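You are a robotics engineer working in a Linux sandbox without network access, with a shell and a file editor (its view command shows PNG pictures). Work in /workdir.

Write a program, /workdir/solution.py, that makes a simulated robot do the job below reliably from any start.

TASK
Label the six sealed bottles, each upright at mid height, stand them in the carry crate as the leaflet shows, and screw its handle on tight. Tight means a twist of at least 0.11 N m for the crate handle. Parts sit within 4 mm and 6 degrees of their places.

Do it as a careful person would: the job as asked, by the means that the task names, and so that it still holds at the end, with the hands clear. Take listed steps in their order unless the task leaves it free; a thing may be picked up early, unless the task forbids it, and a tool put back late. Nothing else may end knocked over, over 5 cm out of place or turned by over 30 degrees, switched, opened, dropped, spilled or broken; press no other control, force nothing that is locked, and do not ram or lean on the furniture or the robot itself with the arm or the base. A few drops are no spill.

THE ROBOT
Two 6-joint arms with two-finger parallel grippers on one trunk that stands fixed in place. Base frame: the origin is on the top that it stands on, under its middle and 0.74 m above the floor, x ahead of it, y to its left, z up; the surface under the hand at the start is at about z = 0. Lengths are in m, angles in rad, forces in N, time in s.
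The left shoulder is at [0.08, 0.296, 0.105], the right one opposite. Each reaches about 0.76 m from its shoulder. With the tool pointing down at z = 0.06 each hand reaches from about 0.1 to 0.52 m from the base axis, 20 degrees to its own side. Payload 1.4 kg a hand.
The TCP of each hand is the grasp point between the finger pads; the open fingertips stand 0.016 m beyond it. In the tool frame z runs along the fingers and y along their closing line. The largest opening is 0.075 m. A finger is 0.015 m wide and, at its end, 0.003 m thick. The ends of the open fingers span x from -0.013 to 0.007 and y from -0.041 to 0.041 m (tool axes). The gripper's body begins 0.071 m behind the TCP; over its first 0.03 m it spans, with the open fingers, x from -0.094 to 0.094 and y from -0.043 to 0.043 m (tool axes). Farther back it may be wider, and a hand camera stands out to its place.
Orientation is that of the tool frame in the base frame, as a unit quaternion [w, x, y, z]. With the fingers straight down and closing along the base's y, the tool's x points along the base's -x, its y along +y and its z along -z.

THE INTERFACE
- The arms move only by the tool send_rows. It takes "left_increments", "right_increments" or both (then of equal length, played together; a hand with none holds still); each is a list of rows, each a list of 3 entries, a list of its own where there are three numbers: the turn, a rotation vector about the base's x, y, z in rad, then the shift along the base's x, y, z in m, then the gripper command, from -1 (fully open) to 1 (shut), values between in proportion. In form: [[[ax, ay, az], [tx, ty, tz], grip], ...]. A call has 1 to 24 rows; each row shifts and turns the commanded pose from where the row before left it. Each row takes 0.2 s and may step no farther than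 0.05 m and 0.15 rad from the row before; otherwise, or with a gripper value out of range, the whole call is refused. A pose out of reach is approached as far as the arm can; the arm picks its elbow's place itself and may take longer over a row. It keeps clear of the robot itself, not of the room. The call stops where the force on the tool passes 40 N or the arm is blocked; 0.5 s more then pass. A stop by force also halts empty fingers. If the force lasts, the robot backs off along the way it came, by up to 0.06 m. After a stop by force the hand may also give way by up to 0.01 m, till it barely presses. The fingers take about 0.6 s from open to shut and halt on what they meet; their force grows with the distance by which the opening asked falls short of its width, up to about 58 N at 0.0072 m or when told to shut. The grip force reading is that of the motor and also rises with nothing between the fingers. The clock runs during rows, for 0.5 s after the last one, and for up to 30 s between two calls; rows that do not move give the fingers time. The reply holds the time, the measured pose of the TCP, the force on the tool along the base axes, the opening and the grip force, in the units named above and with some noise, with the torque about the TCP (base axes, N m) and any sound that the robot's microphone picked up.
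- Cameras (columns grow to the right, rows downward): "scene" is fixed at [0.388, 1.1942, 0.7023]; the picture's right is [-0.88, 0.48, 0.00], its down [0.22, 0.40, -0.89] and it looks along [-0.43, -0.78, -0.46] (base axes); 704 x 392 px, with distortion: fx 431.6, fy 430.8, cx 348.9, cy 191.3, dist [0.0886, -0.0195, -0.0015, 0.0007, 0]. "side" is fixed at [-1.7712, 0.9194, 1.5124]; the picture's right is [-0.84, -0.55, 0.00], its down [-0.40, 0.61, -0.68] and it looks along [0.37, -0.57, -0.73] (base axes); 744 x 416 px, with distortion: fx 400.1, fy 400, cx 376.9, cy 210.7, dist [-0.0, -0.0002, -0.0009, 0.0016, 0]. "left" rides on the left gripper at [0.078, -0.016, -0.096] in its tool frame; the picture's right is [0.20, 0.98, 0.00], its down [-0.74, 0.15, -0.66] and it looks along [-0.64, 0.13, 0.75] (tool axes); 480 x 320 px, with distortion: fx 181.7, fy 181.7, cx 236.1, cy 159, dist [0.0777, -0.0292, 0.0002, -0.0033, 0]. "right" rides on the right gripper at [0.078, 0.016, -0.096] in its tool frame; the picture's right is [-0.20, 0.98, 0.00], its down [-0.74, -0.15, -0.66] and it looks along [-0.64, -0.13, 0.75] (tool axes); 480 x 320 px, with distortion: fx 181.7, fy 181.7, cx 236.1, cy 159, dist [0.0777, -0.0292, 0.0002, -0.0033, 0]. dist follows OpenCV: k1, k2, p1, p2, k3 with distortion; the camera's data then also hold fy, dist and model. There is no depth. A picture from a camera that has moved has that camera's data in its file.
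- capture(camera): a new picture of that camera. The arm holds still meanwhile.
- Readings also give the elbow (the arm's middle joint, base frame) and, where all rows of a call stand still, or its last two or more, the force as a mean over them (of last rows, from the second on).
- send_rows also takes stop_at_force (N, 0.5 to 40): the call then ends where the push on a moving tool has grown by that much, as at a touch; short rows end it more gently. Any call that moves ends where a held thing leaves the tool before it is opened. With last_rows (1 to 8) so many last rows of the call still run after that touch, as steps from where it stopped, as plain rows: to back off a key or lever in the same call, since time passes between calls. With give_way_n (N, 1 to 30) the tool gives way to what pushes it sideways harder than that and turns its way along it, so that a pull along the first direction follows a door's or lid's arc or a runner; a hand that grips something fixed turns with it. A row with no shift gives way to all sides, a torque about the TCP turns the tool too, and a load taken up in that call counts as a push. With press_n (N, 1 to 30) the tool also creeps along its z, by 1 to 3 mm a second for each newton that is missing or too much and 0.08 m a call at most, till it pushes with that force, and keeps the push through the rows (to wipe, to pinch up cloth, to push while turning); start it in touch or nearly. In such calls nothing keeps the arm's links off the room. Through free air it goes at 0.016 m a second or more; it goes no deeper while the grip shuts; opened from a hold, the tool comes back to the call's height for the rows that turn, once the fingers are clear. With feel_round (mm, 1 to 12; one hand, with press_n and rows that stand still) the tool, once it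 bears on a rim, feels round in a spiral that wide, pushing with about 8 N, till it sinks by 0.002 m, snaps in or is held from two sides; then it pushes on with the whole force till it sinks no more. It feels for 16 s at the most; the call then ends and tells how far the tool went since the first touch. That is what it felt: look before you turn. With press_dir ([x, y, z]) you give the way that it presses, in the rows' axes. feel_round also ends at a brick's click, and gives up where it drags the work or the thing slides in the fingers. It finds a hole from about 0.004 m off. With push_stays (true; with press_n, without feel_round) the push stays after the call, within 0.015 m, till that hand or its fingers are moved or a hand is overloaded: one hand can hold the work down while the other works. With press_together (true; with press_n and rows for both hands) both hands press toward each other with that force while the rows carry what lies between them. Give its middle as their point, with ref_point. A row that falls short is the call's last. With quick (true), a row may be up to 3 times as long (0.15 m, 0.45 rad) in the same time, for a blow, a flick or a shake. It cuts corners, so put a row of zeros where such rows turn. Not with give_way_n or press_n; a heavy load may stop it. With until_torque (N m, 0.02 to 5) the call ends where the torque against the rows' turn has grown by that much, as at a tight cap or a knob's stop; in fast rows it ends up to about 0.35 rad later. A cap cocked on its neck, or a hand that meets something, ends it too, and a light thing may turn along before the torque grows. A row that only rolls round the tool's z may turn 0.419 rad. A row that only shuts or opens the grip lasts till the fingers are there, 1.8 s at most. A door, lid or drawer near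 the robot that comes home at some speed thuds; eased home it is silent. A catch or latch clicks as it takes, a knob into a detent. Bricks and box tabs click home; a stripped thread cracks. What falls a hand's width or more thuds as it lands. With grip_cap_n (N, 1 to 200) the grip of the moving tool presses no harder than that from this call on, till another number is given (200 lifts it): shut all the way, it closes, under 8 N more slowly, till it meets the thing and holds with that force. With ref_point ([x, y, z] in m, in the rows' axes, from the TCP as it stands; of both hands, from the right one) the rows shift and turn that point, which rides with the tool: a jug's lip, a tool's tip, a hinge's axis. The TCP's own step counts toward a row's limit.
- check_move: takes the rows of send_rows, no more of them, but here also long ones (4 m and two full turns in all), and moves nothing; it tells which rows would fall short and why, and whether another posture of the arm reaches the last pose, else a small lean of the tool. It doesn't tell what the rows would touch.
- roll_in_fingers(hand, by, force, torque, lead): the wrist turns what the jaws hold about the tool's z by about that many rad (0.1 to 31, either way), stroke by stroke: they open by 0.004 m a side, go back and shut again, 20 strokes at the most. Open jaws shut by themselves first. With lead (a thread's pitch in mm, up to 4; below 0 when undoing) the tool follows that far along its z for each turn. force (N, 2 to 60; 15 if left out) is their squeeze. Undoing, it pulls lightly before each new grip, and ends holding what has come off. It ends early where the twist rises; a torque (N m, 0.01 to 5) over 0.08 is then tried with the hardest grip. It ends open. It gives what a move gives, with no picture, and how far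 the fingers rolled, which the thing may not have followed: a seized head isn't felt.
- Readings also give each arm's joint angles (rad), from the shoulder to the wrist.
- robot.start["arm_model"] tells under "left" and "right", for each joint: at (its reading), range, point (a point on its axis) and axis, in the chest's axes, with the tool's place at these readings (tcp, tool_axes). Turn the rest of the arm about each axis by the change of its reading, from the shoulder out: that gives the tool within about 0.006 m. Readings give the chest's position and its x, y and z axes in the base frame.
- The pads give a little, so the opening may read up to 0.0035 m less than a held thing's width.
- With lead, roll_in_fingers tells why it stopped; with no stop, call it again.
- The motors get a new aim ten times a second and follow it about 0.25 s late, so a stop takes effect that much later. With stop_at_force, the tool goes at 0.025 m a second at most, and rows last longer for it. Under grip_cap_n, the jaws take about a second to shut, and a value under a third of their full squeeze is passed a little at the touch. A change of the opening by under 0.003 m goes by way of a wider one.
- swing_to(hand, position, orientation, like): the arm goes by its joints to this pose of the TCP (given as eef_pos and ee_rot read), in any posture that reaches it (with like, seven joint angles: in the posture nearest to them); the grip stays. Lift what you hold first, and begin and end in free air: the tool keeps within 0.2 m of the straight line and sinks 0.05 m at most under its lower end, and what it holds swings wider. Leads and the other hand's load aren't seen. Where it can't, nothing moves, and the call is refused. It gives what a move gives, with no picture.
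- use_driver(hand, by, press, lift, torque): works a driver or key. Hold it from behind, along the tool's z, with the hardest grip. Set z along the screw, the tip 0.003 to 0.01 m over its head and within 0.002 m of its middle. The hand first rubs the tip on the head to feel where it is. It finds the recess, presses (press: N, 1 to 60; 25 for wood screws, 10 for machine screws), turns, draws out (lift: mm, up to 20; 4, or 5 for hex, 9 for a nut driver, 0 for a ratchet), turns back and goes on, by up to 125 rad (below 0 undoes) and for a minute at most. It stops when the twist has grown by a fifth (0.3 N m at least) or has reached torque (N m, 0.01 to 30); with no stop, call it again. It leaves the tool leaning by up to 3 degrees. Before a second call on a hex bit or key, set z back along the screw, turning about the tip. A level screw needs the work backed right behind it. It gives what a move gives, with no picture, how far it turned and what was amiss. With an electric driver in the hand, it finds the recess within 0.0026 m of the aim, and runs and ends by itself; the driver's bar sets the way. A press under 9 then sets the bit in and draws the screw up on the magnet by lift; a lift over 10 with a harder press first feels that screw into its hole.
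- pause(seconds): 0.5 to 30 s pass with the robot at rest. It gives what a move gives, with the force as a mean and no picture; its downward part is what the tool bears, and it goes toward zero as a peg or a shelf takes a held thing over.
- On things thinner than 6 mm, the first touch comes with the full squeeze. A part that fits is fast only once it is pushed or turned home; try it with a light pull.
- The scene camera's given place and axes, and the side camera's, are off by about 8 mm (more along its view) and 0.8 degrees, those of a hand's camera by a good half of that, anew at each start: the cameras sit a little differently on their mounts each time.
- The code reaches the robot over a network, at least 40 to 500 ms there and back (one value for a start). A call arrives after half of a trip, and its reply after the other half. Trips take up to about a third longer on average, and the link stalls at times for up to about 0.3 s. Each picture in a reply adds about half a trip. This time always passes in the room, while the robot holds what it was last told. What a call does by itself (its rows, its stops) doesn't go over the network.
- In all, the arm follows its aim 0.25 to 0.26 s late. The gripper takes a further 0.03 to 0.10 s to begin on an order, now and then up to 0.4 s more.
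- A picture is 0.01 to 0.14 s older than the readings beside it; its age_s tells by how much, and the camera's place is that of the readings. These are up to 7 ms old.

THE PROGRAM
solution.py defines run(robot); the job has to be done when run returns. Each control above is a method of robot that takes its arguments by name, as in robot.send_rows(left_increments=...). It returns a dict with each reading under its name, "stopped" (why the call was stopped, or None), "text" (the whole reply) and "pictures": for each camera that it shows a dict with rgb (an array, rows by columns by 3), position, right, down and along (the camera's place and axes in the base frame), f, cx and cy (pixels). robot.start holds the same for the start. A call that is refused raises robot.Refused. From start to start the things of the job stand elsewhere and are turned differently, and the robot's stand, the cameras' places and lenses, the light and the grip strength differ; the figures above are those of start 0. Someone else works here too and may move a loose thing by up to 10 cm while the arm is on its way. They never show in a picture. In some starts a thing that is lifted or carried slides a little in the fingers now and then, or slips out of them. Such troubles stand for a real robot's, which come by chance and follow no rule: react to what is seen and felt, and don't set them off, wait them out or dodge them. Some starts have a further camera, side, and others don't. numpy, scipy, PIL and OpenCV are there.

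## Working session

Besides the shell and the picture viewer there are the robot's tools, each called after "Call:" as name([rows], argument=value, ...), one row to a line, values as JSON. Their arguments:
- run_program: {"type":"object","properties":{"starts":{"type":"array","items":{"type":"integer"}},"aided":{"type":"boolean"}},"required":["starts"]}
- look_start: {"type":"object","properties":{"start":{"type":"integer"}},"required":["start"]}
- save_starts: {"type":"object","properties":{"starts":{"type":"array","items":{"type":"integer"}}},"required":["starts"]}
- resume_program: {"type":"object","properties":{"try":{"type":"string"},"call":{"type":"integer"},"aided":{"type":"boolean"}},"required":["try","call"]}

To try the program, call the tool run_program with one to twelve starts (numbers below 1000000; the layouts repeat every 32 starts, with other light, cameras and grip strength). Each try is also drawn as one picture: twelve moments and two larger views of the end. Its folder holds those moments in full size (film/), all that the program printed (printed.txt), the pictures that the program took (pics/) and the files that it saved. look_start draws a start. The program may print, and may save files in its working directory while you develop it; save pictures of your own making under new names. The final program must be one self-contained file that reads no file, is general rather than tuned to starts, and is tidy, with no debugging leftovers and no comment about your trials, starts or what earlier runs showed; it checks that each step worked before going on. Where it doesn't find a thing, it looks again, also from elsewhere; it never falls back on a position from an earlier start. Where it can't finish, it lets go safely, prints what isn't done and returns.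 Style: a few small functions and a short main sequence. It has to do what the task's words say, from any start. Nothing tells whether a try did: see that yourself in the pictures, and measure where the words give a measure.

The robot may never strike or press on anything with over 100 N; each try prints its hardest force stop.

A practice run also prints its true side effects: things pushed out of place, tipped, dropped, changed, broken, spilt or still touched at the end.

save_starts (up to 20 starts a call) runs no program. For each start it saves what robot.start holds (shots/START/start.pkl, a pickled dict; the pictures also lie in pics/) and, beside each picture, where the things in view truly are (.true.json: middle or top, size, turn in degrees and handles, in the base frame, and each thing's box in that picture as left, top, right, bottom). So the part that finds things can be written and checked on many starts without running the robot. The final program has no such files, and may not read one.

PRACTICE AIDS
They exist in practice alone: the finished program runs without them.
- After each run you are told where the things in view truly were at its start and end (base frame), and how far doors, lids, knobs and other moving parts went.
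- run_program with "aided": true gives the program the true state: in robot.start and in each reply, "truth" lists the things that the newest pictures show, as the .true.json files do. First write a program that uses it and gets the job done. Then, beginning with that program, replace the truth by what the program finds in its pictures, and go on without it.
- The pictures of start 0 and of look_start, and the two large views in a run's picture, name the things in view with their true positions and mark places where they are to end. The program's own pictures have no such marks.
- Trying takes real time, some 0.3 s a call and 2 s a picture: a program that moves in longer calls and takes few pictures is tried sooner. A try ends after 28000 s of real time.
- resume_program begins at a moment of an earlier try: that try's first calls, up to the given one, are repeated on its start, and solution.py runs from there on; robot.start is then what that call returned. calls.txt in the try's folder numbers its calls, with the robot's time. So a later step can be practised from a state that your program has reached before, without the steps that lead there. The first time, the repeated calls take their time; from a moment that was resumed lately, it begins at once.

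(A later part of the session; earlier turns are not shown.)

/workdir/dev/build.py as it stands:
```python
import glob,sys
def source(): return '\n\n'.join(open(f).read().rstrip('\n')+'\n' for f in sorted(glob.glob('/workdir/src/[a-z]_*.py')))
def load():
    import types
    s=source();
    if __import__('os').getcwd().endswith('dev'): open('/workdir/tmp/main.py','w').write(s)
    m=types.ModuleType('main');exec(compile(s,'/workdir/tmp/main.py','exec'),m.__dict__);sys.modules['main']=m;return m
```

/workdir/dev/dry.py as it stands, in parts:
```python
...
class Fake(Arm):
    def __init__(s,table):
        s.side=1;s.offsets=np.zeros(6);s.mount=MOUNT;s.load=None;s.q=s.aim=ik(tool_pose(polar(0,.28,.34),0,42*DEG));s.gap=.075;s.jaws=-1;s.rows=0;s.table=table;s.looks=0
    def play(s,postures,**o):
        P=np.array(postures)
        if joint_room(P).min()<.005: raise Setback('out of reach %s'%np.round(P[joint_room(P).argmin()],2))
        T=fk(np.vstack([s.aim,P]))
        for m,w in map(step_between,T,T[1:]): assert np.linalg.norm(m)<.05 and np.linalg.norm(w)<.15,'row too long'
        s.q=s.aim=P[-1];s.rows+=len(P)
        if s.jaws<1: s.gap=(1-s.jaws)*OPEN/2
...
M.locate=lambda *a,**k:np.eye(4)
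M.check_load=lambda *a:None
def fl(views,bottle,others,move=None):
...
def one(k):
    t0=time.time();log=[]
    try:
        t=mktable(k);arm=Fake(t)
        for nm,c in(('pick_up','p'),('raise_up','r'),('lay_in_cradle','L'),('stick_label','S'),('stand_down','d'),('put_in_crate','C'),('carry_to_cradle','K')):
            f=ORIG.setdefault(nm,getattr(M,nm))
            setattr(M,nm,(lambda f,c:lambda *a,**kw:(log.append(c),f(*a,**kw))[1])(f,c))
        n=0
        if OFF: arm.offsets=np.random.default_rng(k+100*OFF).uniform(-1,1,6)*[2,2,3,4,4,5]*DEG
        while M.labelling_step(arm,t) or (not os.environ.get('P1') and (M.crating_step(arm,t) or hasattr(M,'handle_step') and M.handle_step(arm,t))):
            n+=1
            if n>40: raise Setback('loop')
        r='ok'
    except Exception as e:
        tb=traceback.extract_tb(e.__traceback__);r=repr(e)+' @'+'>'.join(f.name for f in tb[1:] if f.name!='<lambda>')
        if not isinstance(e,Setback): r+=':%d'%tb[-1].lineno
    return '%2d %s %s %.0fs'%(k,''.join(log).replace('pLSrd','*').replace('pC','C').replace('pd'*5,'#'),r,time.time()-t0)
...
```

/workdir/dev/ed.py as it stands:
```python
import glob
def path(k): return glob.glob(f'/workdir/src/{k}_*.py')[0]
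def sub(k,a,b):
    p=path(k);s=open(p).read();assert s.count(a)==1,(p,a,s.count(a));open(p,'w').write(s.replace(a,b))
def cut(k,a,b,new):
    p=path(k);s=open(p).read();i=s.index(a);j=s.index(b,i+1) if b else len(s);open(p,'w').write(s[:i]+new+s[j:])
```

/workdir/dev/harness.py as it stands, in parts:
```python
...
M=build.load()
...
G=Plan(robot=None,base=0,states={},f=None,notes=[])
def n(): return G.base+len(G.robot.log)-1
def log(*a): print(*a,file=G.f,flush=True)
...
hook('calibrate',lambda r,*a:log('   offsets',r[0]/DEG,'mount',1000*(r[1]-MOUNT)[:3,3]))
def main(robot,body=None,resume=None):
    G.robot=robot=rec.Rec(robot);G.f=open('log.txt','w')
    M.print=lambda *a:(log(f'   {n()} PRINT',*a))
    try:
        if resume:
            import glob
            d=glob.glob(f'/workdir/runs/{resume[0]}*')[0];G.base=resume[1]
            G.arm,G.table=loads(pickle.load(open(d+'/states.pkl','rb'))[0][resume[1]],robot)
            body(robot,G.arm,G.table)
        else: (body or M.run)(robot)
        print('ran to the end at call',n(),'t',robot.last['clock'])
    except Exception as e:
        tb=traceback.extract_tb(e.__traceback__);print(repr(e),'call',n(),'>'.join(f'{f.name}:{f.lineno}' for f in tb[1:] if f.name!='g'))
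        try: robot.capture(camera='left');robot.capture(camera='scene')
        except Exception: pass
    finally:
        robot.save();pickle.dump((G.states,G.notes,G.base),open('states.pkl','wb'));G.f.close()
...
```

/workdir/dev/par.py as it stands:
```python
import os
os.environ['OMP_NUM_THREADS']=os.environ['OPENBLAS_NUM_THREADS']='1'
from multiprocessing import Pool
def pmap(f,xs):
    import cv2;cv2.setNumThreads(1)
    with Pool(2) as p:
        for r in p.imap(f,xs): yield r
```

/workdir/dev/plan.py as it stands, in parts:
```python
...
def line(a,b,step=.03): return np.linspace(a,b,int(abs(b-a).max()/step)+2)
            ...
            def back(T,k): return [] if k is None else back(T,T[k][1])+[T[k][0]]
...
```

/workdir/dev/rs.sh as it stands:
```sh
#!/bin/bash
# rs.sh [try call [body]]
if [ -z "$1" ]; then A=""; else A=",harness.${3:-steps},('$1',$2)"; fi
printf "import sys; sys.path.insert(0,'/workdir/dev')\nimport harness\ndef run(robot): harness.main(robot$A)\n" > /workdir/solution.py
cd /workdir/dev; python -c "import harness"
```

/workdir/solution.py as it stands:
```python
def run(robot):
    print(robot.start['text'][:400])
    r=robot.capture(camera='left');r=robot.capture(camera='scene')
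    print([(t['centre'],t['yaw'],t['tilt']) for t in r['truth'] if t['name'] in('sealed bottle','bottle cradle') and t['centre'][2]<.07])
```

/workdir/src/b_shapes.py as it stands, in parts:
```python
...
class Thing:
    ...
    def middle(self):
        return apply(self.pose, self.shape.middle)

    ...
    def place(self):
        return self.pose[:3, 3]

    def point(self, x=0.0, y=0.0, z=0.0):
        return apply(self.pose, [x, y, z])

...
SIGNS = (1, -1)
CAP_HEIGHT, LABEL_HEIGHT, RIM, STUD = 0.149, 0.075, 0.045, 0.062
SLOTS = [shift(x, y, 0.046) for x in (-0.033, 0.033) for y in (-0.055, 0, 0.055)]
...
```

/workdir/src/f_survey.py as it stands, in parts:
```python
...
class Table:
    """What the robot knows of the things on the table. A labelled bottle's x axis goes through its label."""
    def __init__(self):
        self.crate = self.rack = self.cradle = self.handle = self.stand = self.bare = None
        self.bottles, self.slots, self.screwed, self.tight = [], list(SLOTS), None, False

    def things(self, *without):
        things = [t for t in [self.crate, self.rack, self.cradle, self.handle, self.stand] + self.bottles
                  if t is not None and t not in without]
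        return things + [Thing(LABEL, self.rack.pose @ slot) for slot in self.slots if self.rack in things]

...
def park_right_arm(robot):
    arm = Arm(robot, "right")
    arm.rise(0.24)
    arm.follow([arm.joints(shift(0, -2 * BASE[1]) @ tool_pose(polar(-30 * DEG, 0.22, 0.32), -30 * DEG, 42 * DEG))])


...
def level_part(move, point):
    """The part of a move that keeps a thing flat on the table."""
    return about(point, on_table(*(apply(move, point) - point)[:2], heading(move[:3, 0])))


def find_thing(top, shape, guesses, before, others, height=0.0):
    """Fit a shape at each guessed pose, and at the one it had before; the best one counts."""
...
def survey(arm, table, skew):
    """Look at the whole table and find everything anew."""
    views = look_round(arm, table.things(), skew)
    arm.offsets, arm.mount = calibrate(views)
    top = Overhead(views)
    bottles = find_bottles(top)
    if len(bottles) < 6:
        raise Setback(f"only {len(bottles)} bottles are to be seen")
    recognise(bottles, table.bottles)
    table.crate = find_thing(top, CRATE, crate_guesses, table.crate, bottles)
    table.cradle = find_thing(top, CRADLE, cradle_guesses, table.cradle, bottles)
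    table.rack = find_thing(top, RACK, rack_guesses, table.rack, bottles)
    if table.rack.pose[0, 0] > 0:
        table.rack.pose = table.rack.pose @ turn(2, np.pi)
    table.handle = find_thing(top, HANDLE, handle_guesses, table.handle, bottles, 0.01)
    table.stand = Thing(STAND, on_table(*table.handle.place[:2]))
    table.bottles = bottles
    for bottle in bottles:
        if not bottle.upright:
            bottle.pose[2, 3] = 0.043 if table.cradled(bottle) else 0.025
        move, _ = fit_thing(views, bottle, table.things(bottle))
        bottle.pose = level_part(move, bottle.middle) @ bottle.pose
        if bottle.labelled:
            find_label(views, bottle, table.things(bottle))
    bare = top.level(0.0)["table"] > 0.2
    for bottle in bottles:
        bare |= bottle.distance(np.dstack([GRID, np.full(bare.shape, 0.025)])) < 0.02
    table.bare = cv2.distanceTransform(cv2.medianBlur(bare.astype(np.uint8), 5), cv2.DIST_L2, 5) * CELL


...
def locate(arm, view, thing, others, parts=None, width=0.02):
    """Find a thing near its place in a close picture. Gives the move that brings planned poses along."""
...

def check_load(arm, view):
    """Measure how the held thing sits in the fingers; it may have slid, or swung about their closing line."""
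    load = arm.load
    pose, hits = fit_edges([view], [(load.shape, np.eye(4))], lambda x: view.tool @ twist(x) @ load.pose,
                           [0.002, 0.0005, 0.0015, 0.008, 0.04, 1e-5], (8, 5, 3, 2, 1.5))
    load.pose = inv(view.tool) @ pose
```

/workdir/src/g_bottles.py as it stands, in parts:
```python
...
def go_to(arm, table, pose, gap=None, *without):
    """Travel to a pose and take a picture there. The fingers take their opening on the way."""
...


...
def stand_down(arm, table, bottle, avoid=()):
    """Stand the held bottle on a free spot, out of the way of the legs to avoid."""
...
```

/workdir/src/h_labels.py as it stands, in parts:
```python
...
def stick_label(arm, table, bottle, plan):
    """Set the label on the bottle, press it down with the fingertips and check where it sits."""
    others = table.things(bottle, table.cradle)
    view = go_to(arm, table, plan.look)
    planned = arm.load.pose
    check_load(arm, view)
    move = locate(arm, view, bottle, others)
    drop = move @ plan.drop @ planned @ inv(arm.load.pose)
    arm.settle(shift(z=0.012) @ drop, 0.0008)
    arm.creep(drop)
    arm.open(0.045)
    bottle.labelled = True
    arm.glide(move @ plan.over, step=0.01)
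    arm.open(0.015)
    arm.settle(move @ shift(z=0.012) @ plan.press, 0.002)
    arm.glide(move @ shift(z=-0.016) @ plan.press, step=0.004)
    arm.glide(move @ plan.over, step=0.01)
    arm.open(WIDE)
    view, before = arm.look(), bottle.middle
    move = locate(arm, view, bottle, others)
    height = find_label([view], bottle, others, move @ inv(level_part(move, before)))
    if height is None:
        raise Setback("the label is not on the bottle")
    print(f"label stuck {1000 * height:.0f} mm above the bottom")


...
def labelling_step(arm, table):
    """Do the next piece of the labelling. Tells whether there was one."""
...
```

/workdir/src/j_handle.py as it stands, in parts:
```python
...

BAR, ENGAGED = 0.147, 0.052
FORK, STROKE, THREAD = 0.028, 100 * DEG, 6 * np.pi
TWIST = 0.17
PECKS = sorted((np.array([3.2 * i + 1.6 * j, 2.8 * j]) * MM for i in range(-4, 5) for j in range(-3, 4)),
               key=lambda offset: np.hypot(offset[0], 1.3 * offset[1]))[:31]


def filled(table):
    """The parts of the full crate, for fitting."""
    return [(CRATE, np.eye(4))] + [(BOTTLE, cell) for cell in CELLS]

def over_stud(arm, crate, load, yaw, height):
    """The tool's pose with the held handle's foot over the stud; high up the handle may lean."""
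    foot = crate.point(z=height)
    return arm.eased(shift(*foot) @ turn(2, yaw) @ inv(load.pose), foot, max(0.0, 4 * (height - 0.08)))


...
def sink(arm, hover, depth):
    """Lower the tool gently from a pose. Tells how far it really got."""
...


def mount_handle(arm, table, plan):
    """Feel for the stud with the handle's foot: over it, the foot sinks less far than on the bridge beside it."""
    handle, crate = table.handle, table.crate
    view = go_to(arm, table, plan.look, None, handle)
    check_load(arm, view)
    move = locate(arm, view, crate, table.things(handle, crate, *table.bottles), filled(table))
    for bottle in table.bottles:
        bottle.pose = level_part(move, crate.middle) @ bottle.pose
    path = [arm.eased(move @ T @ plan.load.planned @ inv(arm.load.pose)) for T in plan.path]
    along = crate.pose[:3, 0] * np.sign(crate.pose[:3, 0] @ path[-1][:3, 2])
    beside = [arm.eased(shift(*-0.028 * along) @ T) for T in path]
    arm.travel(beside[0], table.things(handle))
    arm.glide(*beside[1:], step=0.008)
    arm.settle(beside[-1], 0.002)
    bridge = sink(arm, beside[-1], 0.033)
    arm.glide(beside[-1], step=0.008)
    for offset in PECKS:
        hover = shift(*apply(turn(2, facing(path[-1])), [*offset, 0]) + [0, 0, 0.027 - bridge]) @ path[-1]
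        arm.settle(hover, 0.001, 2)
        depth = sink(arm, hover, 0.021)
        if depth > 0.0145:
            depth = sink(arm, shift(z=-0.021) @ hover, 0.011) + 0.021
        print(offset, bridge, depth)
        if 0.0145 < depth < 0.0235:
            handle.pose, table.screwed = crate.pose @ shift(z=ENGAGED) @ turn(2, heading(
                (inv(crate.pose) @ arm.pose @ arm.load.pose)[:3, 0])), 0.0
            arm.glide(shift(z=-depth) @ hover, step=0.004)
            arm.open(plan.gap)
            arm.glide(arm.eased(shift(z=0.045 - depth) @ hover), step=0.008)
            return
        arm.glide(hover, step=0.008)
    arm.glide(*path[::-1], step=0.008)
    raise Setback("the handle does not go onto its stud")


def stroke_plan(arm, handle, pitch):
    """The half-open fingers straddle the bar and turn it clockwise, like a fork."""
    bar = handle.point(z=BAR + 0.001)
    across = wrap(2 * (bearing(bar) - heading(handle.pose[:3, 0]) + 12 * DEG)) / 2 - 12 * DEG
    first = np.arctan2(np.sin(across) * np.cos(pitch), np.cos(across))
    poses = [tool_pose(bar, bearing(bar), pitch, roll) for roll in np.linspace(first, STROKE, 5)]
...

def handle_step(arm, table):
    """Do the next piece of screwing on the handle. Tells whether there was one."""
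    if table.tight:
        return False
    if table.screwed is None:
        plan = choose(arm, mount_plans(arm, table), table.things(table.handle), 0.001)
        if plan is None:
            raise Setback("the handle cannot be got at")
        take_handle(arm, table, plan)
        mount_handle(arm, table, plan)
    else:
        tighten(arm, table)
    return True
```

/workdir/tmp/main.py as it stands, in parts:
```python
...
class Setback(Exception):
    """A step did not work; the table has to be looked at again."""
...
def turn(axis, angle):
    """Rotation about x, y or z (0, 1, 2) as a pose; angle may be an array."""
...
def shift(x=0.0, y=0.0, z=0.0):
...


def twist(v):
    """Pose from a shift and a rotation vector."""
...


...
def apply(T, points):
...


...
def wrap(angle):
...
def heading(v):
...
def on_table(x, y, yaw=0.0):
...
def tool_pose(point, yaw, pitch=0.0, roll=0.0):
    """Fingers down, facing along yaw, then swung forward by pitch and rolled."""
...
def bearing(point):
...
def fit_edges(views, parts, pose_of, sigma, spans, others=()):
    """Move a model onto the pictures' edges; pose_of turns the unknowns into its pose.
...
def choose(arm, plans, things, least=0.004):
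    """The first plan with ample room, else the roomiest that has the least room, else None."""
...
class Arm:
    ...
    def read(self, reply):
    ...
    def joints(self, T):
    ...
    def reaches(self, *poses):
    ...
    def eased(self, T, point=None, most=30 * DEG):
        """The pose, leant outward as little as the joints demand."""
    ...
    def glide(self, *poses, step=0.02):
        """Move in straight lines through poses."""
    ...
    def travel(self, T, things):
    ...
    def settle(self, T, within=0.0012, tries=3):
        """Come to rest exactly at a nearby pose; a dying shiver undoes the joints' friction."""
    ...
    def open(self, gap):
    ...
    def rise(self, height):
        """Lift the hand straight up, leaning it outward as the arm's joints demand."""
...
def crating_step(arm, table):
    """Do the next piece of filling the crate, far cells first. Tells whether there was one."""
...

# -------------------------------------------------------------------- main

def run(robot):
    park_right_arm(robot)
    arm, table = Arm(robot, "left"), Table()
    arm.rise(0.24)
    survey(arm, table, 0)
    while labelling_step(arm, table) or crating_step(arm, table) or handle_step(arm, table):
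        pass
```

```bash
cd /workdir/dev; cat > /tmp/e1.py <<'EOF'
from ed import *
cut('f','def check_load',None,'''def check_load(arm, view):
    """Measure how the held thing sits in the fingers; it may have slid, or swung about their closing line.

    Gives the move, in tool axes, that makes up for it.
    """
    load, before = arm.load, arm.load.pose
    pose, hits = fit_edges([view], [(load.shape, np.eye(4))], lambda x: view.tool @ twist(x) @ before,
                           [0.002, 0.0005, 0.0015, 0.008, 0.04, 1e-5], (8, 5, 3, 2, 1.5))
    load.pose = inv(view.tool) @ pose
    return before @ inv(load.pose)
''')
sub('h','''    planned = arm.load.pose
    check_load(arm, view)
    move = locate(arm, view, bottle, others)
    drop = move @ plan.drop @ planned @ inv(arm.load.pose)
''','''    slip = check_load(arm, view)
    move = locate(arm, view, bottle, others)
    drop = move @ plan.drop @ slip
''')
sub('f','''        self.bottles, self.slots, self.screwed, self.tight = [], list(SLOTS), None, False''','''        self.bottles, self.slots, self.mounted, self.tight = [], list(SLOTS), False, False''')
sub('f','''    table.handle = find_thing(top, HANDLE, handle_guesses, table.handle, bottles, 0.01)
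    table.stand = Thing(STAND, on_table(*table.handle.place[:2]))
''','''    if table.mounted:
        table.handle.pose[:2, 3] = table.crate.place[:2]
    else:
        table.handle = find_thing(top, HANDLE, handle_guesses, table.handle, bottles, 0.01)
        table.stand = Thing(STAND, on_table(*table.handle.place[:2]))
''')
sub('b','CAP_HEIGHT, LABEL_HEIGHT, RIM, STUD = 0.149, 0.075, 0.045, 0.062','CAP_HEIGHT, LABEL_HEIGHT, RIM = 0.149, 0.077, 0.045')
cut('j','BAR, ENGAGED','def over_stud','''BAR, ENGAGED = 0.147, 0.052
FORK, STROKE, SLACK = 0.028, 100 * DEG, 20 * DEG
TWIST = 0.17
PECKS = sorted((np.array([3.2 * i + 1.6 * j, 2.8 * j, 0]) * MM for i in range(-5, 6) for j in range(-3, 4)),
               key=lambda offset: np.hypot(offset[0], 1.3 * offset[1]))[:31]
FULL_CRATE = [(CRATE, np.eye(4))] + [(BOTTLE, cell) for cell in CELLS]


''')
cut('j','def mount_handle','def handle_step','''def mount_handle(arm, table, plan):
    """Feel for the stud: the handle's foot sinks a little on it, more when it slips over it, most beside it."""
    handle, crate = table.handle, table.crate
    view = go_to(arm, table, plan.look, None, handle)
    slip = check_load(arm, view)
    move = locate(arm, view, crate, table.things(handle, crate, *table.bottles), FULL_CRATE)
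    for bottle in table.bottles:
        bottle.pose = level_part(move, crate.middle) @ bottle.pose
    path = [arm.eased(move @ T @ slip) for T in plan.path]
    along = crate.pose[:3, 0] * np.sign(crate.pose[:3, 0] @ path[-1][:3, 2])
    beside = [arm.eased(shift(*-0.028 * along) @ T) for T in path]
    arm.travel(beside[0], table.things(handle))
    arm.glide(*beside[1:], step=0.008)
    arm.settle(beside[-1], 0.002)
    bridge = sink(arm, beside[-1], 0.033)
    arm.glide(beside[-1], step=0.008)
    for offset in PECKS:
        hover = shift(*apply(turn(2, heading(along)), offset) + [0, 0, 0.023 - bridge]) @ path[-1]
        arm.settle(hover, 0.001, 2)
        depth = sink(arm, hover, 0.017)
        if depth > 0.011:
            depth = sink(arm, shift(z=-0.017) @ hover, 0.013) + 0.017
        print(offset * 1000, bridge, depth)
        if 0.011 < depth < 0.0195:
            handle.pose = on_table(*crate.place[:2], heading((arm.pose @ arm.load.pose)[:3, 0])) @ shift(z=ENGAGED)
            table.mounted = True
            arm.glide(shift(z=-depth) @ hover, step=0.004)
            arm.open(plan.gap)
            arm.glide(arm.eased(shift(z=0.045 - depth) @ hover), step=0.008)
            return
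        arm.glide(hover, step=0.008)
    arm.glide(*beside[::-1], step=0.008)
    raise Setback("the handle does not go onto its stud")


def stroke_plan(arm, handle, pitch):
    """The half-open fingers straddle the bar and turn it clockwise, like a fork."""
    bar = handle.point(z=BAR + 0.001)
    across = wrap(2 * (bearing(bar) - heading(handle.pose[:3, 0]) + 30 * DEG)) / 2 - 30 * DEG
    first = max(np.arctan2(np.sin(across) * np.cos(pitch), np.cos(across)), -STROKE)
    poses = [tool_pose(bar, bearing(bar), pitch, roll) for roll in np.linspace(first, STROKE, 5)]
    over = [arm.eased(shift(z=0.045) @ T) for T in (poses[0], poses[-1])]
    return Plan(pitch=pitch, first=first, entry=poses[0], over=over[0], legs=[(poses + over, 0.045, None)])


def turn_bar(arm, entry, angle):
    """Roll the hand slowly by an angle. Gives how far it got and whether the twist rose."""
    for part in np.array_split(np.arange(0.02, angle, 0.02), int(angle / 0.48) + 1):
        stopped = arm.play([arm.joints(entry @ turn(2, roll)) for roll in part], until_torque=TWIST)
        print(arm.moment, arm.force, arm.aim - arm.q)
        if stopped:
            return arm.q[5] - arm.joints(entry)[5], True
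    return angle, False


def tighten(arm, table):
    """One stroke on the handle."""
    handle = table.handle
    plan = choose(arm, (stroke_plan(arm, handle, pitch * DEG) for pitch in (18, 22, 27, 32, 38)), table.things(handle), -0.004)
    if plan is None:
        raise Setback("the handle is out of reach")
    move = locate(arm, go_to(arm, table, plan.over, 0.045), handle, table.bottles)
    plan = stroke_plan(arm, handle, plan.pitch)
    entry = shift(z=apply(move, handle.middle)[2] - handle.middle[2]) @ plan.entry
    arm.settle(entry, 0.002)
    arm.open(FORK)
    rolled, table.tight = turn_bar(arm, entry, STROKE - plan.first)
    handle.pose[:3, :3] = turn(2, bearing(handle.place) - plan.first - abs(rolled) + SLACK)[:3, :3]
    arm.open(0.045)
    arm.glide(arm.eased(shift(z=0.045) @ arm.target), step=0.015)


''')
sub('j','    if table.screwed is None:','    if not table.mounted:')
open(path('k'),'w').write('''# -------------------------------------------------------------------- main

def let_go(arm, table):
    """After a setback: set down what the hand still holds, open it and draw it back."""
    load = arm.load
    if load is not None and load.shape is BOTTLE and arm.gap > 0.025 and (arm.pose @ load.pose)[2, 2] > 0.7:
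        try:
            return stand_down(arm, table, load.thing)
        except Setback as trouble:
            print(f"setback: {trouble}")
    arm.open(min(arm.gap + 0.012, OPEN))
    clear = arm.eased(shift(z=0.05) @ arm.pose)
    if arm.reaches(clear):
        arm.glide(clear, step=0.01)


def run(robot):
    park_right_arm(robot)
    arm, table = Arm(robot, "left"), Table()
    arm.rise(0.24)
    for skew in (0, 6, -6, 3):
        try:
            survey(arm, table, skew)
            for _ in range(70):
                if not (labelling_step(arm, table) or crating_step(arm, table) or handle_step(arm, table)):
                    arm.travel(fk(HIGHWAY + [-60 * DEG, 0, 0, 0, 0, 0]), table.things())
                    return
        except Setback as trouble:
            print(f"setback: {trouble}")
            let_go(arm, table)
''')
EOF
PYTHONPATH=. python /tmp/e1.py
python - <<'EOF'
import re
s=open('/workdir/dev/dry.py').read()
s=s.replace("M.check_load=lambda *a:None","""M.check_load=lambda *a:np.eye(4)
def fsink(arm,hover,depth):
    arm.play([arm.joints(shift(z=-t*depth)@hover) for t in (.3,.6,1)]);return {.033:.025,.017:.0155,.013:-.001}[depth]
M.sink=fsink
tb0=M.turn_bar
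def ftb(arm,entry,angle):
    r=tb0(arm,entry,angle);arm.turned=getattr(arm,'turned',0)+angle-20*DEG;return r[0],arm.turned>6*np.pi
M.turn_bar=ftb""")
s=s.replace("s.table=table;","s.table=table;s.moment=s.force=0;").replace("('carry_to_cradle','K'))","('carry_to_cradle','K'),('mount_handle','H'),('tighten','t'))").replace("n>40","n>55")
s=s.replace("        n=0\n","        n=0\n        if os.environ.get('H'):\n            t.slots=[]\n            for b,c in zip(t.bottles,CELLS): b.pose=t.crate.pose@c;b.labelled=True\n")
open('/workdir/dev/dry.py','w').write(s)
EOF
H=1 timeout 500 python dry.py
```

```text
 0 Httttttt ok 1s
 2 Httttttt ok 1s
 3 Httttttt ok 1s
 4 Httttttt ok 1s
 5 Httttttt ok 1s
 6 Httttttt ok 1s
 7 Httttttt ok 2s
 8 Httttttt ok 1s
 9 Httttttt ok 1s
10 Httttttt ok 2s
11 Httttttt ok 2s
12 Httttttt ok 2s
13 Httttttt ok 1s
14 Httttttt ok 1s
15 Httttttt ok 1s
16 Httttttt ok 1s
17 Httttttt ok 1s
18 Httttttt ok 2s
19 Httttttt ok 1s
20 Httttttt ok 2s
21 Httttttt ok 1s
22 Httttttt ok 2s
23 Httttttt ok 2s
24 Httttttt ok 2s
25 Httttttt ok 1s
26 Httttttt ok 2s
27 Httttttt ok 1s
28 Httttttt ok 1s
29 Httttttt ok 2s
30 Httttttt ok 2s
31 Httttttt ok 1s
```

```bash
cd /workdir/dev; python - <<'EOF'
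s=open('harness.py').read()
s=s.replace("def main(robot,body=None,resume=None):","""def mode_b(strip):
    sv=M.survey
    def survey(arm,table,*a):
        sv(arm,table,*a)
        for b in table.bottles: b.labelled=b.spin_known=True
    M.survey=survey
    def fl(views,bottle,*a,**k): bottle.spin_known=True;return .075
    M.find_label=fl
    if strip:
        tb=M.turn_bar
        def turn_bar(arm,entry,angle):
            r=tb(arm,entry,angle)
            if r[1]:
                a=r[0]
                for k in range(22):
                    a+=.02
                    if a>angle+.1: break
                    st=arm.play([arm.joints(entry@turn(2,a))]*2);log('   strip a %.2f q6 %.3f lag %.3f'%(a,arm.q[5],arm.aim[5]-arm.q[5]),'M',1000*arm.moment,arm.force,[l for l in G.robot.last['text'].split('\\n') if 'crack' in l])
            return r
        M.turn_bar=turn_bar
def main(robot,body=None,resume=None):
    import re
    st=re.search(r'_start(\\d+)',os.getcwd());G.start=st=int(st.group(1)) if st else 0
    if 100000<=st<300000: mode_b(st>=200000)""")
s=s.replace("G.robot=robot=rec.Rec(robot);G.f=open('log.txt','w')","G.robot=robot=rec.Rec(robot);G.f=open('log.txt','w');log(os.getcwd())")
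s=s.replace("M.print=lambda *a:(log(f'   {n()} PRINT',*a))","M.print=lambda *a:(log(f'   {n()} PRINT',*a),str(a[0]).startswith(('setback','not done')) and print(n(),*a))")
open('harness.py','w').write(s)
EOF
sed -i 's/print(arm.moment, arm.force, arm.aim - arm.q)/print(arm.moment * 1000, arm.force, 1000 * (arm.aim - arm.q))/; s/print(offset \* 1000, bridge, depth)/print(offset * 1000, round(bridge, 4), round(depth, 4))/' ../src/j_handle.py
./rs.sh; cat ../solution.py; python -c "
for s in (100002,100003,200004,200005,200006,100007): print(s,s%32)"
```

```text
import sys; sys.path.insert(0,'/workdir/dev')
import harness
def run(robot): harness.main(robot)
100002 2
100003 3
200004 4
200005 5
200006 6
100007 7
```

Call:
run_program(starts=[100002,100003,200004,200005,200006,100007], aided=true)

```text
start 100002: the program ran to its end; ended at 987 s after 465 calls; force stops 0; side effects: none; picture: runs/036_start100002/film.png
truly, at the start (base frame, m): carry crate middle [0.424, 0.429, 0.031], turned -88.0 degrees; sealed bottle middle [0.231, 0.654, 0.079], turned -73.0 degrees; sticky label middle [0.25, 0.194, 0.042], turned -167.0 degrees; sealed bottle middle [0.28, 0.528, 0.079], turned 116.0 degrees; sticky label middle [0.261, 0.14, 0.042], turned -167.0 degrees; sealed bottle middle [0.38, 0.591, 0.079], turned 113.0 degrees; sticky label middle [0.273, 0.086, 0.042], turned -167.0 degrees; sealed bottle middle [0.214, 0.74, 0.079], turned -69.0 degrees; sticky label middle [0.314, 0.208, 0.042], turned -167.0 degrees; sealed bottle middle [0.33, 0.683, 0.079], turned 175.0 degrees; sticky label middle [0.326, 0.154, 0.042], turned -167.0 degrees; sealed bottle middle [0.454, 0.705, 0.079], turned -146.0 degrees; sticky label middle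 [0.338, 0.101, 0.042], turned -167.0 degrees; crate handle middle [0.436, 0.175, 0.088], turned -123.0 degrees; drip tray middle [0.428, -0.315, 0.011], turned -90.0 degrees; stand base middle [0.318, -0.315, 0.111], turned -90.0 degrees
truly, at the end (base frame, m): carry crate middle [0.424, 0.429, 0.031], turned -88.0 degrees; sealed bottle middle [0.184, 0.525, 0.079], turned -178.0 degrees; sticky label middle [0.25, 0.194, 0.042], turned -167.0 degrees; sealed bottle middle [0.388, 0.427, 0.083], turned -61.0 degrees; sticky label middle [0.261, 0.14, 0.042], turned -167.0 degrees; sealed bottle middle [0.386, 0.482, 0.083], turned -73.0 degrees; sealed bottle middle [0.458, 0.429, 0.083], turned -68.0 degrees; sticky label middle [0.314, 0.208, 0.042], turned -167.0 degrees; sealed bottle middle [0.455, 0.485, 0.083], turned 176.0 degrees; sticky label middle [0.326, 0.154, 0.042], turned -167.0 degrees; sealed bottle middle [0.46, 0.375, 0.083], turned -143.0 degrees; sticky label middle [0.338, 0.101, 0.042], turned -167.0 degrees; crate handle middle [0.436, 0.175, 0.088], turned -123.0 degrees; bottle cradle middle [0.253, 0.395, 0.018], turned -90.0 degrees; stand base middle [0.318, -0.315, 0.111], turned -90.0 degrees; drip tray middle [0.428, -0.315, 0.011], turned -90.0 degrees
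107 setback: the bottle does not go into its cell
278 setback: the bottle does not go into its cell
369 setback: a thing is not where it was
458 setback: a thing is not where it was
ran to the end at call 465 t 986.8

start 100003: the program ran to its end; ended at 731 s after 349 calls; force stops 0; side effects: none; picture: runs/036_start100003/film.png
truly, at the start (base frame, m): carry crate middle [0.41, 0.389, 0.031], turned -153.0 degrees; sealed bottle middle [0.141, 0.457, 0.079], turned 127.0 degrees; sticky label middle [0.191, 0.222, 0.042], turned -162.0 degrees; sealed bottle middle [0.337, 0.554, 0.079], turned -148.0 degrees; sticky label middle [0.207, 0.169, 0.042], turned -162.0 degrees; sealed bottle middle [0.482, 0.573, 0.079], turned -148.0 degrees; sticky label middle [0.224, 0.117, 0.042], turned -162.0 degrees; sealed bottle middle [0.249, 0.634, 0.079], turned -115.0 degrees; sticky label middle [0.254, 0.242, 0.042], turned -162.0 degrees; sealed bottle middle [0.371, 0.675, 0.079], turned 117.0 degrees; sticky label middle [0.27, 0.189, 0.042], turned -162.0 degrees; sealed bottle middle [0.545, 0.675, 0.079], turned -14.0 degrees; sticky label middle [0.287, 0.137, 0.042], turned -162.0 degrees; crate handle middle [0.453, 0.175, 0.088], turned -115.0 degrees; drip tray middle [0.428, -0.315, 0.011], turned -90.0 degrees; stand base middle [0.318, -0.315, 0.111], turned -90.0 degrees
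truly, at the end (base frame, m): carry crate middle [0.41, 0.389, 0.031], turned -153.0 degrees; sealed bottle middle [0.343, 0.395, 0.083], turned -117.0 degrees; sticky label middle [0.191, 0.222, 0.042], turned -162.0 degrees; sealed bottle middle [0.443, 0.446, 0.083], turned -31.0 degrees; sticky label middle [0.207, 0.169, 0.042], turned -162.0 degrees; sealed bottle middle [0.393, 0.42, 0.083], turned -31.0 degrees; sticky label middle [0.224, 0.117, 0.042], turned -162.0 degrees; sealed bottle middle [0.425, 0.356, 0.083], turned -179.0 degrees; sticky label middle [0.254, 0.242, 0.042], turned -162.0 degrees; sealed bottle middle [0.473, 0.384, 0.083], turned 55.0 degrees; sticky label middle [0.27, 0.189, 0.042], turned -162.0 degrees; sealed bottle middle [0.374, 0.332, 0.083], turned -77.0 degrees; sticky label middle [0.287, 0.137, 0.042], turned -162.0 degrees; crate handle middle [0.177, 0.31, 0.012], turned -65.0 degrees; label rack middle [0.239, 0.179, 0.023], turned -72.0 degrees; funnel lid middle [0.26, -0.013, 0.013], turned -90.0 degrees
224 setback: a thing is not where it was
265 setback: the handle cannot be got at
306 setback: no bottle can be got at
347 setback: the handle cannot be got at
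ran to the end at call 349 t 730.5

start 200004: the program ran to its end; ended at 996 s after 471 calls; force stops 0; side effects: none; picture: runs/036_start200004/film.png
truly, at the start (base frame, m): carry crate middle [0.398, 0.387, 0.031], turned -113.0 degrees; sealed bottle middle [0.255, 0.53, 0.079], turned -98.0 degrees; sticky label middle [0.225, 0.174, 0.042], turned -158.0 degrees; sealed bottle middle [0.378, 0.564, 0.079], turned -40.0 degrees; sticky label middle [0.245, 0.123, 0.042], turned -158.0 degrees; sealed bottle middle [0.514, 0.609, 0.079], turned -9.0 degrees; sticky label middle [0.266, 0.072, 0.042], turned -158.0 degrees; sealed bottle middle [0.14, 0.531, 0.079], turned -146.0 degrees; sticky label middle [0.286, 0.199, 0.042], turned -158.0 degrees; sealed bottle middle [0.273, 0.706, 0.079], turned 0.0 degrees; sticky label middle [0.306, 0.148, 0.042], turned -158.0 degrees; sealed bottle middle [0.458, 0.694, 0.079], turned 93.0 degrees; sticky label middle [0.327, 0.097, 0.042], turned -158.0 degrees; crate handle middle [0.451, 0.201, 0.088], turned -80.0 degrees; drip tray middle [0.428, -0.315, 0.011], turned -90.0 degrees; stand base middle [0.318, -0.315, 0.111], turned -90.0 degrees
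truly, at the end (base frame, m): carry crate middle [0.398, 0.387, 0.031], turned -113.0 degrees; sealed bottle middle [0.365, 0.399, 0.083], turned -170.0 degrees; sticky label middle [0.225, 0.174, 0.042], turned -158.0 degrees; sealed bottle middle [0.387, 0.451, 0.083], turned 116.0 degrees; sticky label middle [0.245, 0.123, 0.042], turned -158.0 degrees; sealed bottle middle [0.2, 0.51, 0.079], turned 173.0 degrees; sticky label middle [0.266, 0.072, 0.042], turned -158.0 degrees; sealed bottle middle [0.452, 0.423, 0.083], turned -169.0 degrees; sticky label middle [0.286, 0.199, 0.042], turned -158.0 degrees; sealed bottle middle [0.428, 0.373, 0.083], turned -23.0 degrees; sticky label middle [0.306, 0.148, 0.042], turned -158.0 degrees; sealed bottle middle [0.407, 0.321, 0.083], turned 69.0 degrees; sticky label middle [0.327, 0.097, 0.042], turned -158.0 degrees; crate handle middle [0.451, 0.201, 0.088], turned -80.0 degrees; bottle cradle middle [0.253, 0.395, 0.018], turned -90.0 degrees; stand base middle [0.318, -0.315, 0.111], turned -90.0 degrees
130 setback: a thing is not where it was
244 setback: the bottle does not go into its cell
251 setback: a thing is not where it was
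341 setback: the bottle does not go into its cell
348 setback: a thing is not where it was
464 setback: the bottle does not go into its cell
ran to the end at call 471 t 995.5

start 200005: the program ran to its end; ended at 932 s after 439 calls; force stops 0; side effects: none; picture: runs/036_start200005/film.png
truly, at the start (base frame, m): carry crate middle [0.392, 0.184, 0.031], turned -97.0 degrees; sealed bottle middle [0.171, 0.399, 0.079], turned -31.0 degrees; sticky label middle [0.239, 0.034, 0.042], turned 175.0 degrees; sealed bottle middle [0.315, 0.332, 0.079], turned 63.0 degrees; sticky label middle [0.234, -0.021, 0.042], turned 175.0 degrees; sealed bottle middle [0.438, 0.339, 0.079], turned -102.0 degrees; sticky label middle [0.228, -0.075, 0.042], turned 175.0 degrees; sealed bottle middle [0.297, 0.565, 0.079], turned -133.0 degrees; sticky label middle [0.305, 0.028, 0.042], turned 175.0 degrees; sealed bottle middle [0.276, 0.415, 0.079], turned 144.0 degrees; sticky label middle [0.299, -0.027, 0.042], turned 175.0 degrees; sealed bottle middle [0.434, 0.436, 0.079], turned 147.0 degrees; sticky label middle [0.294, -0.082, 0.042], turned 175.0 degrees; crate handle middle [0.426, -0.033, 0.088], turned -64.0 degrees; filling funnel middle [0.436, -0.303, 0.041], turned -90.0 degrees; filling funnel middle [0.348, -0.303, 0.041], turned -90.0 degrees
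truly, at the end (base frame, m): carry crate middle [0.392, 0.183, 0.031], turned -97.0 degrees; sealed bottle middle [0.312, 0.338, 0.079], turned -174.0 degrees; sticky label middle [0.239, 0.034, 0.042], turned 175.0 degrees; sealed bottle middle [0.357, 0.188, 0.083], turned -124.0 degrees; sticky label middle [0.234, -0.021, 0.042], turned 175.0 degrees; sealed bottle middle [0.35, 0.132, 0.083], turned 71.0 degrees; sticky label middle [0.228, -0.075, 0.042], turned 175.0 degrees; sealed bottle middle [0.434, 0.233, 0.083], turned -140.0 degrees; sticky label middle [0.305, 0.028, 0.042], turned 175.0 degrees; sealed bottle middle [0.425, 0.18, 0.083], turned -159.0 degrees; sticky label middle [0.299, -0.027, 0.042], turned 175.0 degrees; sealed bottle middle [0.421, 0.122, 0.083], turned 135.0 degrees; sticky label middle [0.294, -0.082, 0.042], turned 175.0 degrees; crate handle middle [0.426, -0.033, 0.088], turned -64.0 degrees; filling funnel middle [0.26, -0.303, 0.041], turned -90.0 degrees; spacer middle [0.223, -0.375, 0.025], turned -90.0 degrees
117 setback: the bottle does not go into its cell
124 setback: a thing is not where it was
220 setback: the bottle does not go into its cell
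391 setback: a thing is not where it was
437 setback: only 5 bottles are to be seen
ran to the end at call 439 t 931.4

start 200006: the program ran to its end; ended at 484 s after 239 calls; force stops 1, the hardest at 40 N; side effects: none; picture: runs/036_start200006/film.png
truly, at the start (base frame, m): carry crate middle [0.397, 0.155, 0.031], turned 111.0 degrees; sealed bottle middle [0.203, 0.345, 0.079], turned 56.0 degrees; sticky label middle [0.288, -0.006, 0.042], turned 171.0 degrees; sealed bottle middle [0.327, 0.356, 0.079], turned -3.0 degrees; sticky label middle [0.28, -0.06, 0.042], turned 171.0 degrees; sealed bottle middle [0.413, 0.369, 0.079], turned -88.0 degrees; sticky label middle [0.272, -0.115, 0.042], turned 171.0 degrees; sealed bottle middle [0.156, 0.539, 0.079], turned 141.0 degrees; sticky label middle [0.354, -0.016, 0.042], turned 171.0 degrees; sealed bottle middle [0.42, 0.446, 0.079], turned 122.0 degrees; sticky label middle [0.345, -0.07, 0.042], turned 171.0 degrees; sealed bottle middle [0.532, 0.51, 0.079], turned 40.0 degrees; sticky label middle [0.337, -0.125, 0.042], turned 171.0 degrees; crate handle middle [0.441, 0.007, 0.088], turned -90.0 degrees; filling funnel middle [0.436, -0.303, 0.041], turned -90.0 degrees; filling funnel middle [0.348, -0.303, 0.041], turned -90.0 degrees
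truly, at the end (base frame, m): carry crate middle [0.398, 0.157, 0.031], turned 111.0 degrees; sealed bottle middle [0.203, 0.345, 0.079], turned 56.0 degrees; sticky label middle [0.288, -0.006, 0.042], turned 171.0 degrees; sealed bottle middle [0.327, 0.356, 0.079], turned -3.0 degrees; sticky label middle [0.28, -0.06, 0.042], turned 171.0 degrees; sealed bottle middle [0.413, 0.369, 0.079], turned -88.0 degrees; sticky label middle [0.272, -0.115, 0.042], turned 171.0 degrees; sealed bottle middle [0.175, 0.083, 0.079], turned 106.0 degrees; sticky label middle [0.354, -0.016, 0.042], turned 171.0 degrees; sealed bottle middle [0.451, 0.116, 0.083], turned 143.0 degrees; sticky label middle [0.345, -0.07, 0.042], turned 171.0 degrees; sealed bottle middle [0.532, 0.51, 0.079], turned 40.0 degrees; sticky label middle [0.337, -0.125, 0.042], turned 171.0 degrees; crate handle middle [0.441, 0.007, 0.088], turned -90.0 degrees; filling funnel middle [0.26, -0.303, 0.041], turned -90.0 degrees; spacer middle [0.223, -0.375, 0.025], turned -90.0 degrees
71 setback: a thing is not where it was
78 setback: a thing is not where it was
121 setback: out of reach
189 setback: stopped in row 1 (left hand): the force on the tool passed its limit at 40 N (the readings are from after the stop); the commanded pose is now the measured one
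196 setback: a thing is not where it was
237 setback: only 5 bottles are to be seen
ran to the end at call 239 t 484.2

start 100007: the program ran to its end; ended at 774 s after 352 calls; force stops 0; side effects: none; picture: runs/036_start100007/film.png
truly, at the start (base frame, m): carry crate middle [0.422, 0.313, 0.031], turned -169.0 degrees; sealed bottle middle [0.142, 0.404, 0.079], turned 88.0 degrees; sticky label middle [0.295, 0.163, 0.042], turned 144.0 degrees; sealed bottle middle [0.35, 0.453, 0.079], turned -42.0 degrees; sticky label middle [0.263, 0.118, 0.042], turned 144.0 degrees; sealed bottle middle [0.441, 0.45, 0.079], turned -105.0 degrees; sticky label middle [0.231, 0.074, 0.042], turned 144.0 degrees; sealed bottle middle [0.087, 0.488, 0.079], turned -4.0 degrees; sticky label middle [0.349, 0.124, 0.042], turned 144.0 degrees; sealed bottle middle [0.265, 0.528, 0.079], turned 118.0 degrees; sticky label middle [0.316, 0.079, 0.042], turned 144.0 degrees; sealed bottle middle [0.505, 0.61, 0.079], turned -171.0 degrees; sticky label middle [0.284, 0.035, 0.042], turned 144.0 degrees; crate handle middle [0.479, 0.175, 0.088], turned -66.0 degrees; filling funnel middle [0.436, -0.203, 0.041], turned -90.0 degrees; filling funnel middle [0.348, -0.203, 0.041], turned -90.0 degrees
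truly, at the end (base frame, m): carry crate middle [0.422, 0.313, 0.031], turned -169.0 degrees; sealed bottle middle [0.12, 0.046, 0.079], turned 103.0 degrees; sticky label middle [0.295, 0.163, 0.042], turned 144.0 degrees; sealed bottle middle [0.416, 0.346, 0.083], turned 59.0 degrees; sticky label middle [0.263, 0.118, 0.042], turned 144.0 degrees; sealed bottle middle [0.471, 0.357, 0.083], turned -6.0 degrees; sticky label middle [0.231, 0.074, 0.042], turned 144.0 degrees; sealed bottle middle [0.427, 0.278, 0.083], turned -85.0 degrees; sticky label middle [0.349, 0.124, 0.042], turned 144.0 degrees; sealed bottle middle [0.484, 0.288, 0.083], turned 37.0 degrees; sticky label middle [0.316, 0.079, 0.042], turned 144.0 degrees; sealed bottle middle [0.372, 0.268, 0.083], turned 108.0 degrees; sticky label middle [0.284, 0.035, 0.042], turned 144.0 degrees; crate handle middle [0.479, 0.175, 0.088], turned -66.0 degrees; label rack middle [0.29, 0.099, 0.023], turned -126.0 degrees; funnel lid middle [0.26, -0.113, 0.013], turned -90.0 degrees
176 setback: a thing is not where it was
232 setback: a thing is not where it was
289 setback: a thing is not where it was
345 setback: a thing is not where it was
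ran to the end at call 352 t 773.3
```

```bash
cd /workdir; grep -v "tint\|views 19" runs/036_start100003/log.txt | cut -c1-170 | awk 'NR<135'
```

```text
/workdir/runs/036_start100003
[3 t6] survey
   offsets [-1.5  0.1 -0.2 -0.5 -2.4  1.1] mount [ 1.7  0.2 -1.3]
[42 t46] pick_up
   44 fit bottle views 1 move [-4.6 -0.7 -1.8] rot [0.1 0.2 0. ] hits 0.58 err [-1.6  1.6] z 79.0 tilt 0 yaw 0.0/117.0
   47 settle [ 0.5 -0.5  1. ] [ 0.1 -0.1 -0.1] pitch 24
   49 gap 32.2
[50 t96] put_in_crate
   52 load [-2.   2.   2.3] [-0.7 -1.   0. ] err [4.8 1.8] z 155.0 tilt 1 yaw -62.7/54.0
   52 fit crate views 1 move [ 0.3  1.2 -1.2] rot [-0.2  0.1  0.1] hits 0.54 err [3.4 2. ] z 31.0 tilt 0 yaw 27.6/-153.0
   56 settle [-0.4  1.  -0.4] [-0.2  0.  -0. ] pitch 23
[61 t122] pick_up
   63 fit bottle views 1 move [-2.4 -0.6 -2.2] rot [ 0.2  0.  -0. ] hits 0.58 err [0.6 0.6] z 79.0 tilt 0 yaw -0.0/-148.0
   66 settle [0.4 0.4 0.1] [ 0.  -0.1 -0. ] pitch 20
   68 gap 32.0
[69 t140] stand_down r 0.38 az 43
   73 settle [-0.5  0.4 -1.1] [ 0.2 -0.  -0.2] pitch 20
   77 fit bottle views 1 move [0.3 4.8 1.9] rot [-0.3  0.2 -0. ] hits 0.52 err [ 7.  -0.4] z 79.0 tilt 0 yaw -51.9/160.0
[77 t158] pick_up
   79 fit bottle views 1 move [-3.4 -2.1 -0.8] rot [0.1 0.2 0. ] hits 0.47 err [ 3.7 -2.5] z 79.0 tilt 0 yaw -51.9/160.0
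   82 settle [0.9 0.6 0.4] [ 0.1 -0.2  0.4] pitch 15
   84 gap 32.1
[85 t178] put_in_crate
   88 load [-5.5  0.5  0.4] [-0.1 -2.1  0. ] err [4.  1.4] z 156.0 tilt 5 yaw 117.3/-32.0
   88 fit crate views 1 move [-1.8  0.2 -2.1] rot [ 0.1  0.1 -0.1] hits 0.58 err [1.6 2.2] z 31.0 tilt 0 yaw 27.5/-153.0
   91 settle [-0.7  0.1 -0.7] [-0.2  0.3  0. ] pitch 19
[96 t204] pick_up
   98 fit bottle views 1 move [-4.2 -1.8 -0. ] rot [0.1 0.4 0. ] hits 0.44 err [-1.5  0.1] z 79.0 tilt 0 yaw 0.0/-115.0
   100 settle [-0.4 -0.5  0.7] [-0.1 -0.1  0.1] pitch 15
   102 gap 31.9
[103 t220] put_in_crate
   105 load [-2.4  0.2  1.4] [ 0.  -0.8 -0. ] err [4.6 1.2] z 155.0 tilt 2 yaw -63.2/-178.0
   105 fit crate views 1 move [ 0.  -1.5 -0.6] rot [-0.1 -0.1 -0.6] hits 0.51 err [1.6 0.7] z 31.0 tilt 0 yaw 26.9/-153.0
   108 settle [-0.4  0.1  0.5] [0.1 0.1 0.3] pitch 16
[113 t244] pick_up
   115 fit bottle views 1 move [-2.9  0.8 -2.5] rot [0.2 0.1 0. ] hits 0.50 err [0.8 3. ] z 79.0 tilt 0 yaw -0.0/-148.0
   118 settle [-0.5 -0.4 -2.9] [-0.4  0.2  0.3] pitch 30
   120 gap 31.7
[121 t262] stand_down r 0.50 az 33
   125 settle [0.3 0.3 0. ] [-0.1  0.1  0.2] pitch 30
   129 fit bottle views 1 move [4.4 3.7 1.5] rot [-0.2  0.1 -0. ] hits 0.44 err [ 8.2 -0.5] z 79.0 tilt 0 yaw -62.5/149.0
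[129 t281] pick_up
   131 fit bottle views 1 move [-5.2 -1.1 -0.3] rot [0.  0.1 0. ] hits 0.50 err [ 3.  -1.6] z 79.0 tilt 0 yaw -62.5/149.0
   133 settle [ 0.1 -0.6  0.2] [-0.1 -0.  -0.2] pitch 15
   135 gap 31.6
[136 t298] put_in_crate
   139 load [-3.5  0.1  0.6] [ 0.  -1.7 -0. ] err [4.9 1.3] z 157.0 tilt 3 yaw 116.3/-32.0
   139 fit crate views 1 move [-0.2  1.8 -1.9] rot [ 0.2 -0.1  0.7] hits 0.53 err [1.4 2.6] z 31.0 tilt 0 yaw 27.6/-153.0
   142 settle [-0.  -0.1 -0.3] [-0.1  0.3  0.3] pitch 15
[147 t324] pick_up
   149 fit bottle views 1 move [-1.9  0.1 -0. ] rot [0.  0.1 0. ] hits 0.38 err [-1.8 -0.2] z 79.0 tilt 0 yaw 0.0/-14.0
   152 settle [-0.3 -0.5 -1.1] [-0.1  0.2  0. ] pitch 48
   154 gap 32.2
[155 t342] stand_down r 0.61 az 38
   160 settle [-0.1  2.1 -2.1] [0.4 0.5 0.3] pitch 48
   164 fit bottle views 1 move [ 7.1 -7.4  0.7] rot [-0.   0.2 -0. ] hits 0.46 err [ 5.8 -6.6] z 79.0 tilt 0 yaw -127.3/-142.0
[164 t363] pick_up
   166 fit bottle views 1 move [0.6 4.8 1.2] rot [-0.3  0.5 -0. ] hits 0.58 err [ 6.4 -1.7] z 79.0 tilt 0 yaw -127.3/-142.0
   168 settle [-0.3  0.1  0.8] [-0.3  0.  -0.2] pitch 15
   170 gap 31.9
[171 t377] put_in_crate
   173 load [-1.9 -1.   0.2] [ 0.4 -0.5 -0. ] err [4.4 1. ] z 153.0 tilt 2 yaw -62.6/-77.0
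   173 fit crate views 1 move [-0.8 -2.4  0.6] rot [ 0.  -0.  -0.6] hits 0.50 err [0.7 0.2] z 31.0 tilt 0 yaw 27.0/-153.0
   176 settle [-0.7 -0.1 -0.6] [-0.1  0.1  0. ] pitch 15
[181 t400] pick_up
   183 fit bottle views 1 move [-2.6 -1.7  0. ] rot [ 0.1  0.3 -0. ] hits 0.48 err [ 0.3 -2.7] z 79.0 tilt 0 yaw 0.0/127.0
   185 settle [-0.1  0.4  0.3] [0.1 0.  0. ] pitch 20
   187 gap 31.8
[188 t415] stand_down r 0.17 az 62
   192 settle [ 0.3 -0.5 -0.1] [-0.1  0.  -0.1] pitch 20
   196 fit bottle views 1 move [1.4 3.4 1.7] rot [-0.2  0.2  0. ] hits 0.53 err [8.2 0.2] z 79.0 tilt 0 yaw -71.3/56.0
[196 t435] pick_up
   198 fit bottle views 1 move [-3.8 -2.  -0.2] rot [ 0.1  0.1 -0. ] hits 0.55 err [ 4.4 -1.8] z 79.0 tilt 0 yaw -71.3/56.0
   200 settle [-0.6  0.2  0. ] [0.1 0.2 0.3] pitch 15
   202 gap 32.0
[203 t451] put_in_crate
   206 load [-4.4  1.8  0.3] [-0.6 -1.9  0. ] err [4.8 1.3] z 156.0 tilt 5 yaw 116.8/-116.0
   206 fit crate views 1 move [-0.1  0.2  0.3] rot [-0.   0.  -0.3] hits 0.48 err [0.5 0.4] z 31.0 tilt 0 yaw 26.8/-153.0
   209 settle [-0.   0.4 -0.7] [-0.   0.2 -0.1] pitch 13
[214 t478] take_handle
   216 fit handle views 1 move [-1.4  1.4 -0.3] rot [-0.1 -0.   0.3] hits 0.44 err [2.1 3.4] z 88.0 tilt 0 yaw 76.4/-115.0
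   219 settle [-0.3 -0.7  0.2] [-0.2  0.1 -0.3] pitch 24
   221 gap 58.4
[222 t498] mount_handle
   224 load [-3.1  0.7  2.2] [-0.4 -1.3  0. ] err [ 0.7 -1.1] z 163.0 tilt 0 yaw 104.7/-87.0
   224 fit crate views 1 move [ 1.7  1.2 -2.6] rot [ 0.2 -0.1  0.6] hits 0.52 err [2.2 1.6] z 31.0 tilt 0 yaw 27.4/-153.0
   224 PRINT setback: a thing is not where it was
[224 t502] let_go
[226 t506] survey
   offsets [-1.2 -0.1 -0.1 -0.6 -1.9  1.8] mount [ 1.6  0.5 -1.5]
   265 PRINT setback: the handle cannot be got at
[265 t546] let_go
[267 t580] survey
   offsets [-1.3  0.3 -0.4 -0.4 -2.2  1.1] mount [ 1.6  0.3 -1.3]
   306 PRINT setback: no bottle can be got at
[306 t622] let_go
[308 t655] survey
   offsets [-1.1  0.  -0.3 -0.4 -1.6  1.9] mount [ 1.7  0.2 -1.3]
   347 PRINT setback: the handle cannot be got at
[347 t697] let_go
```

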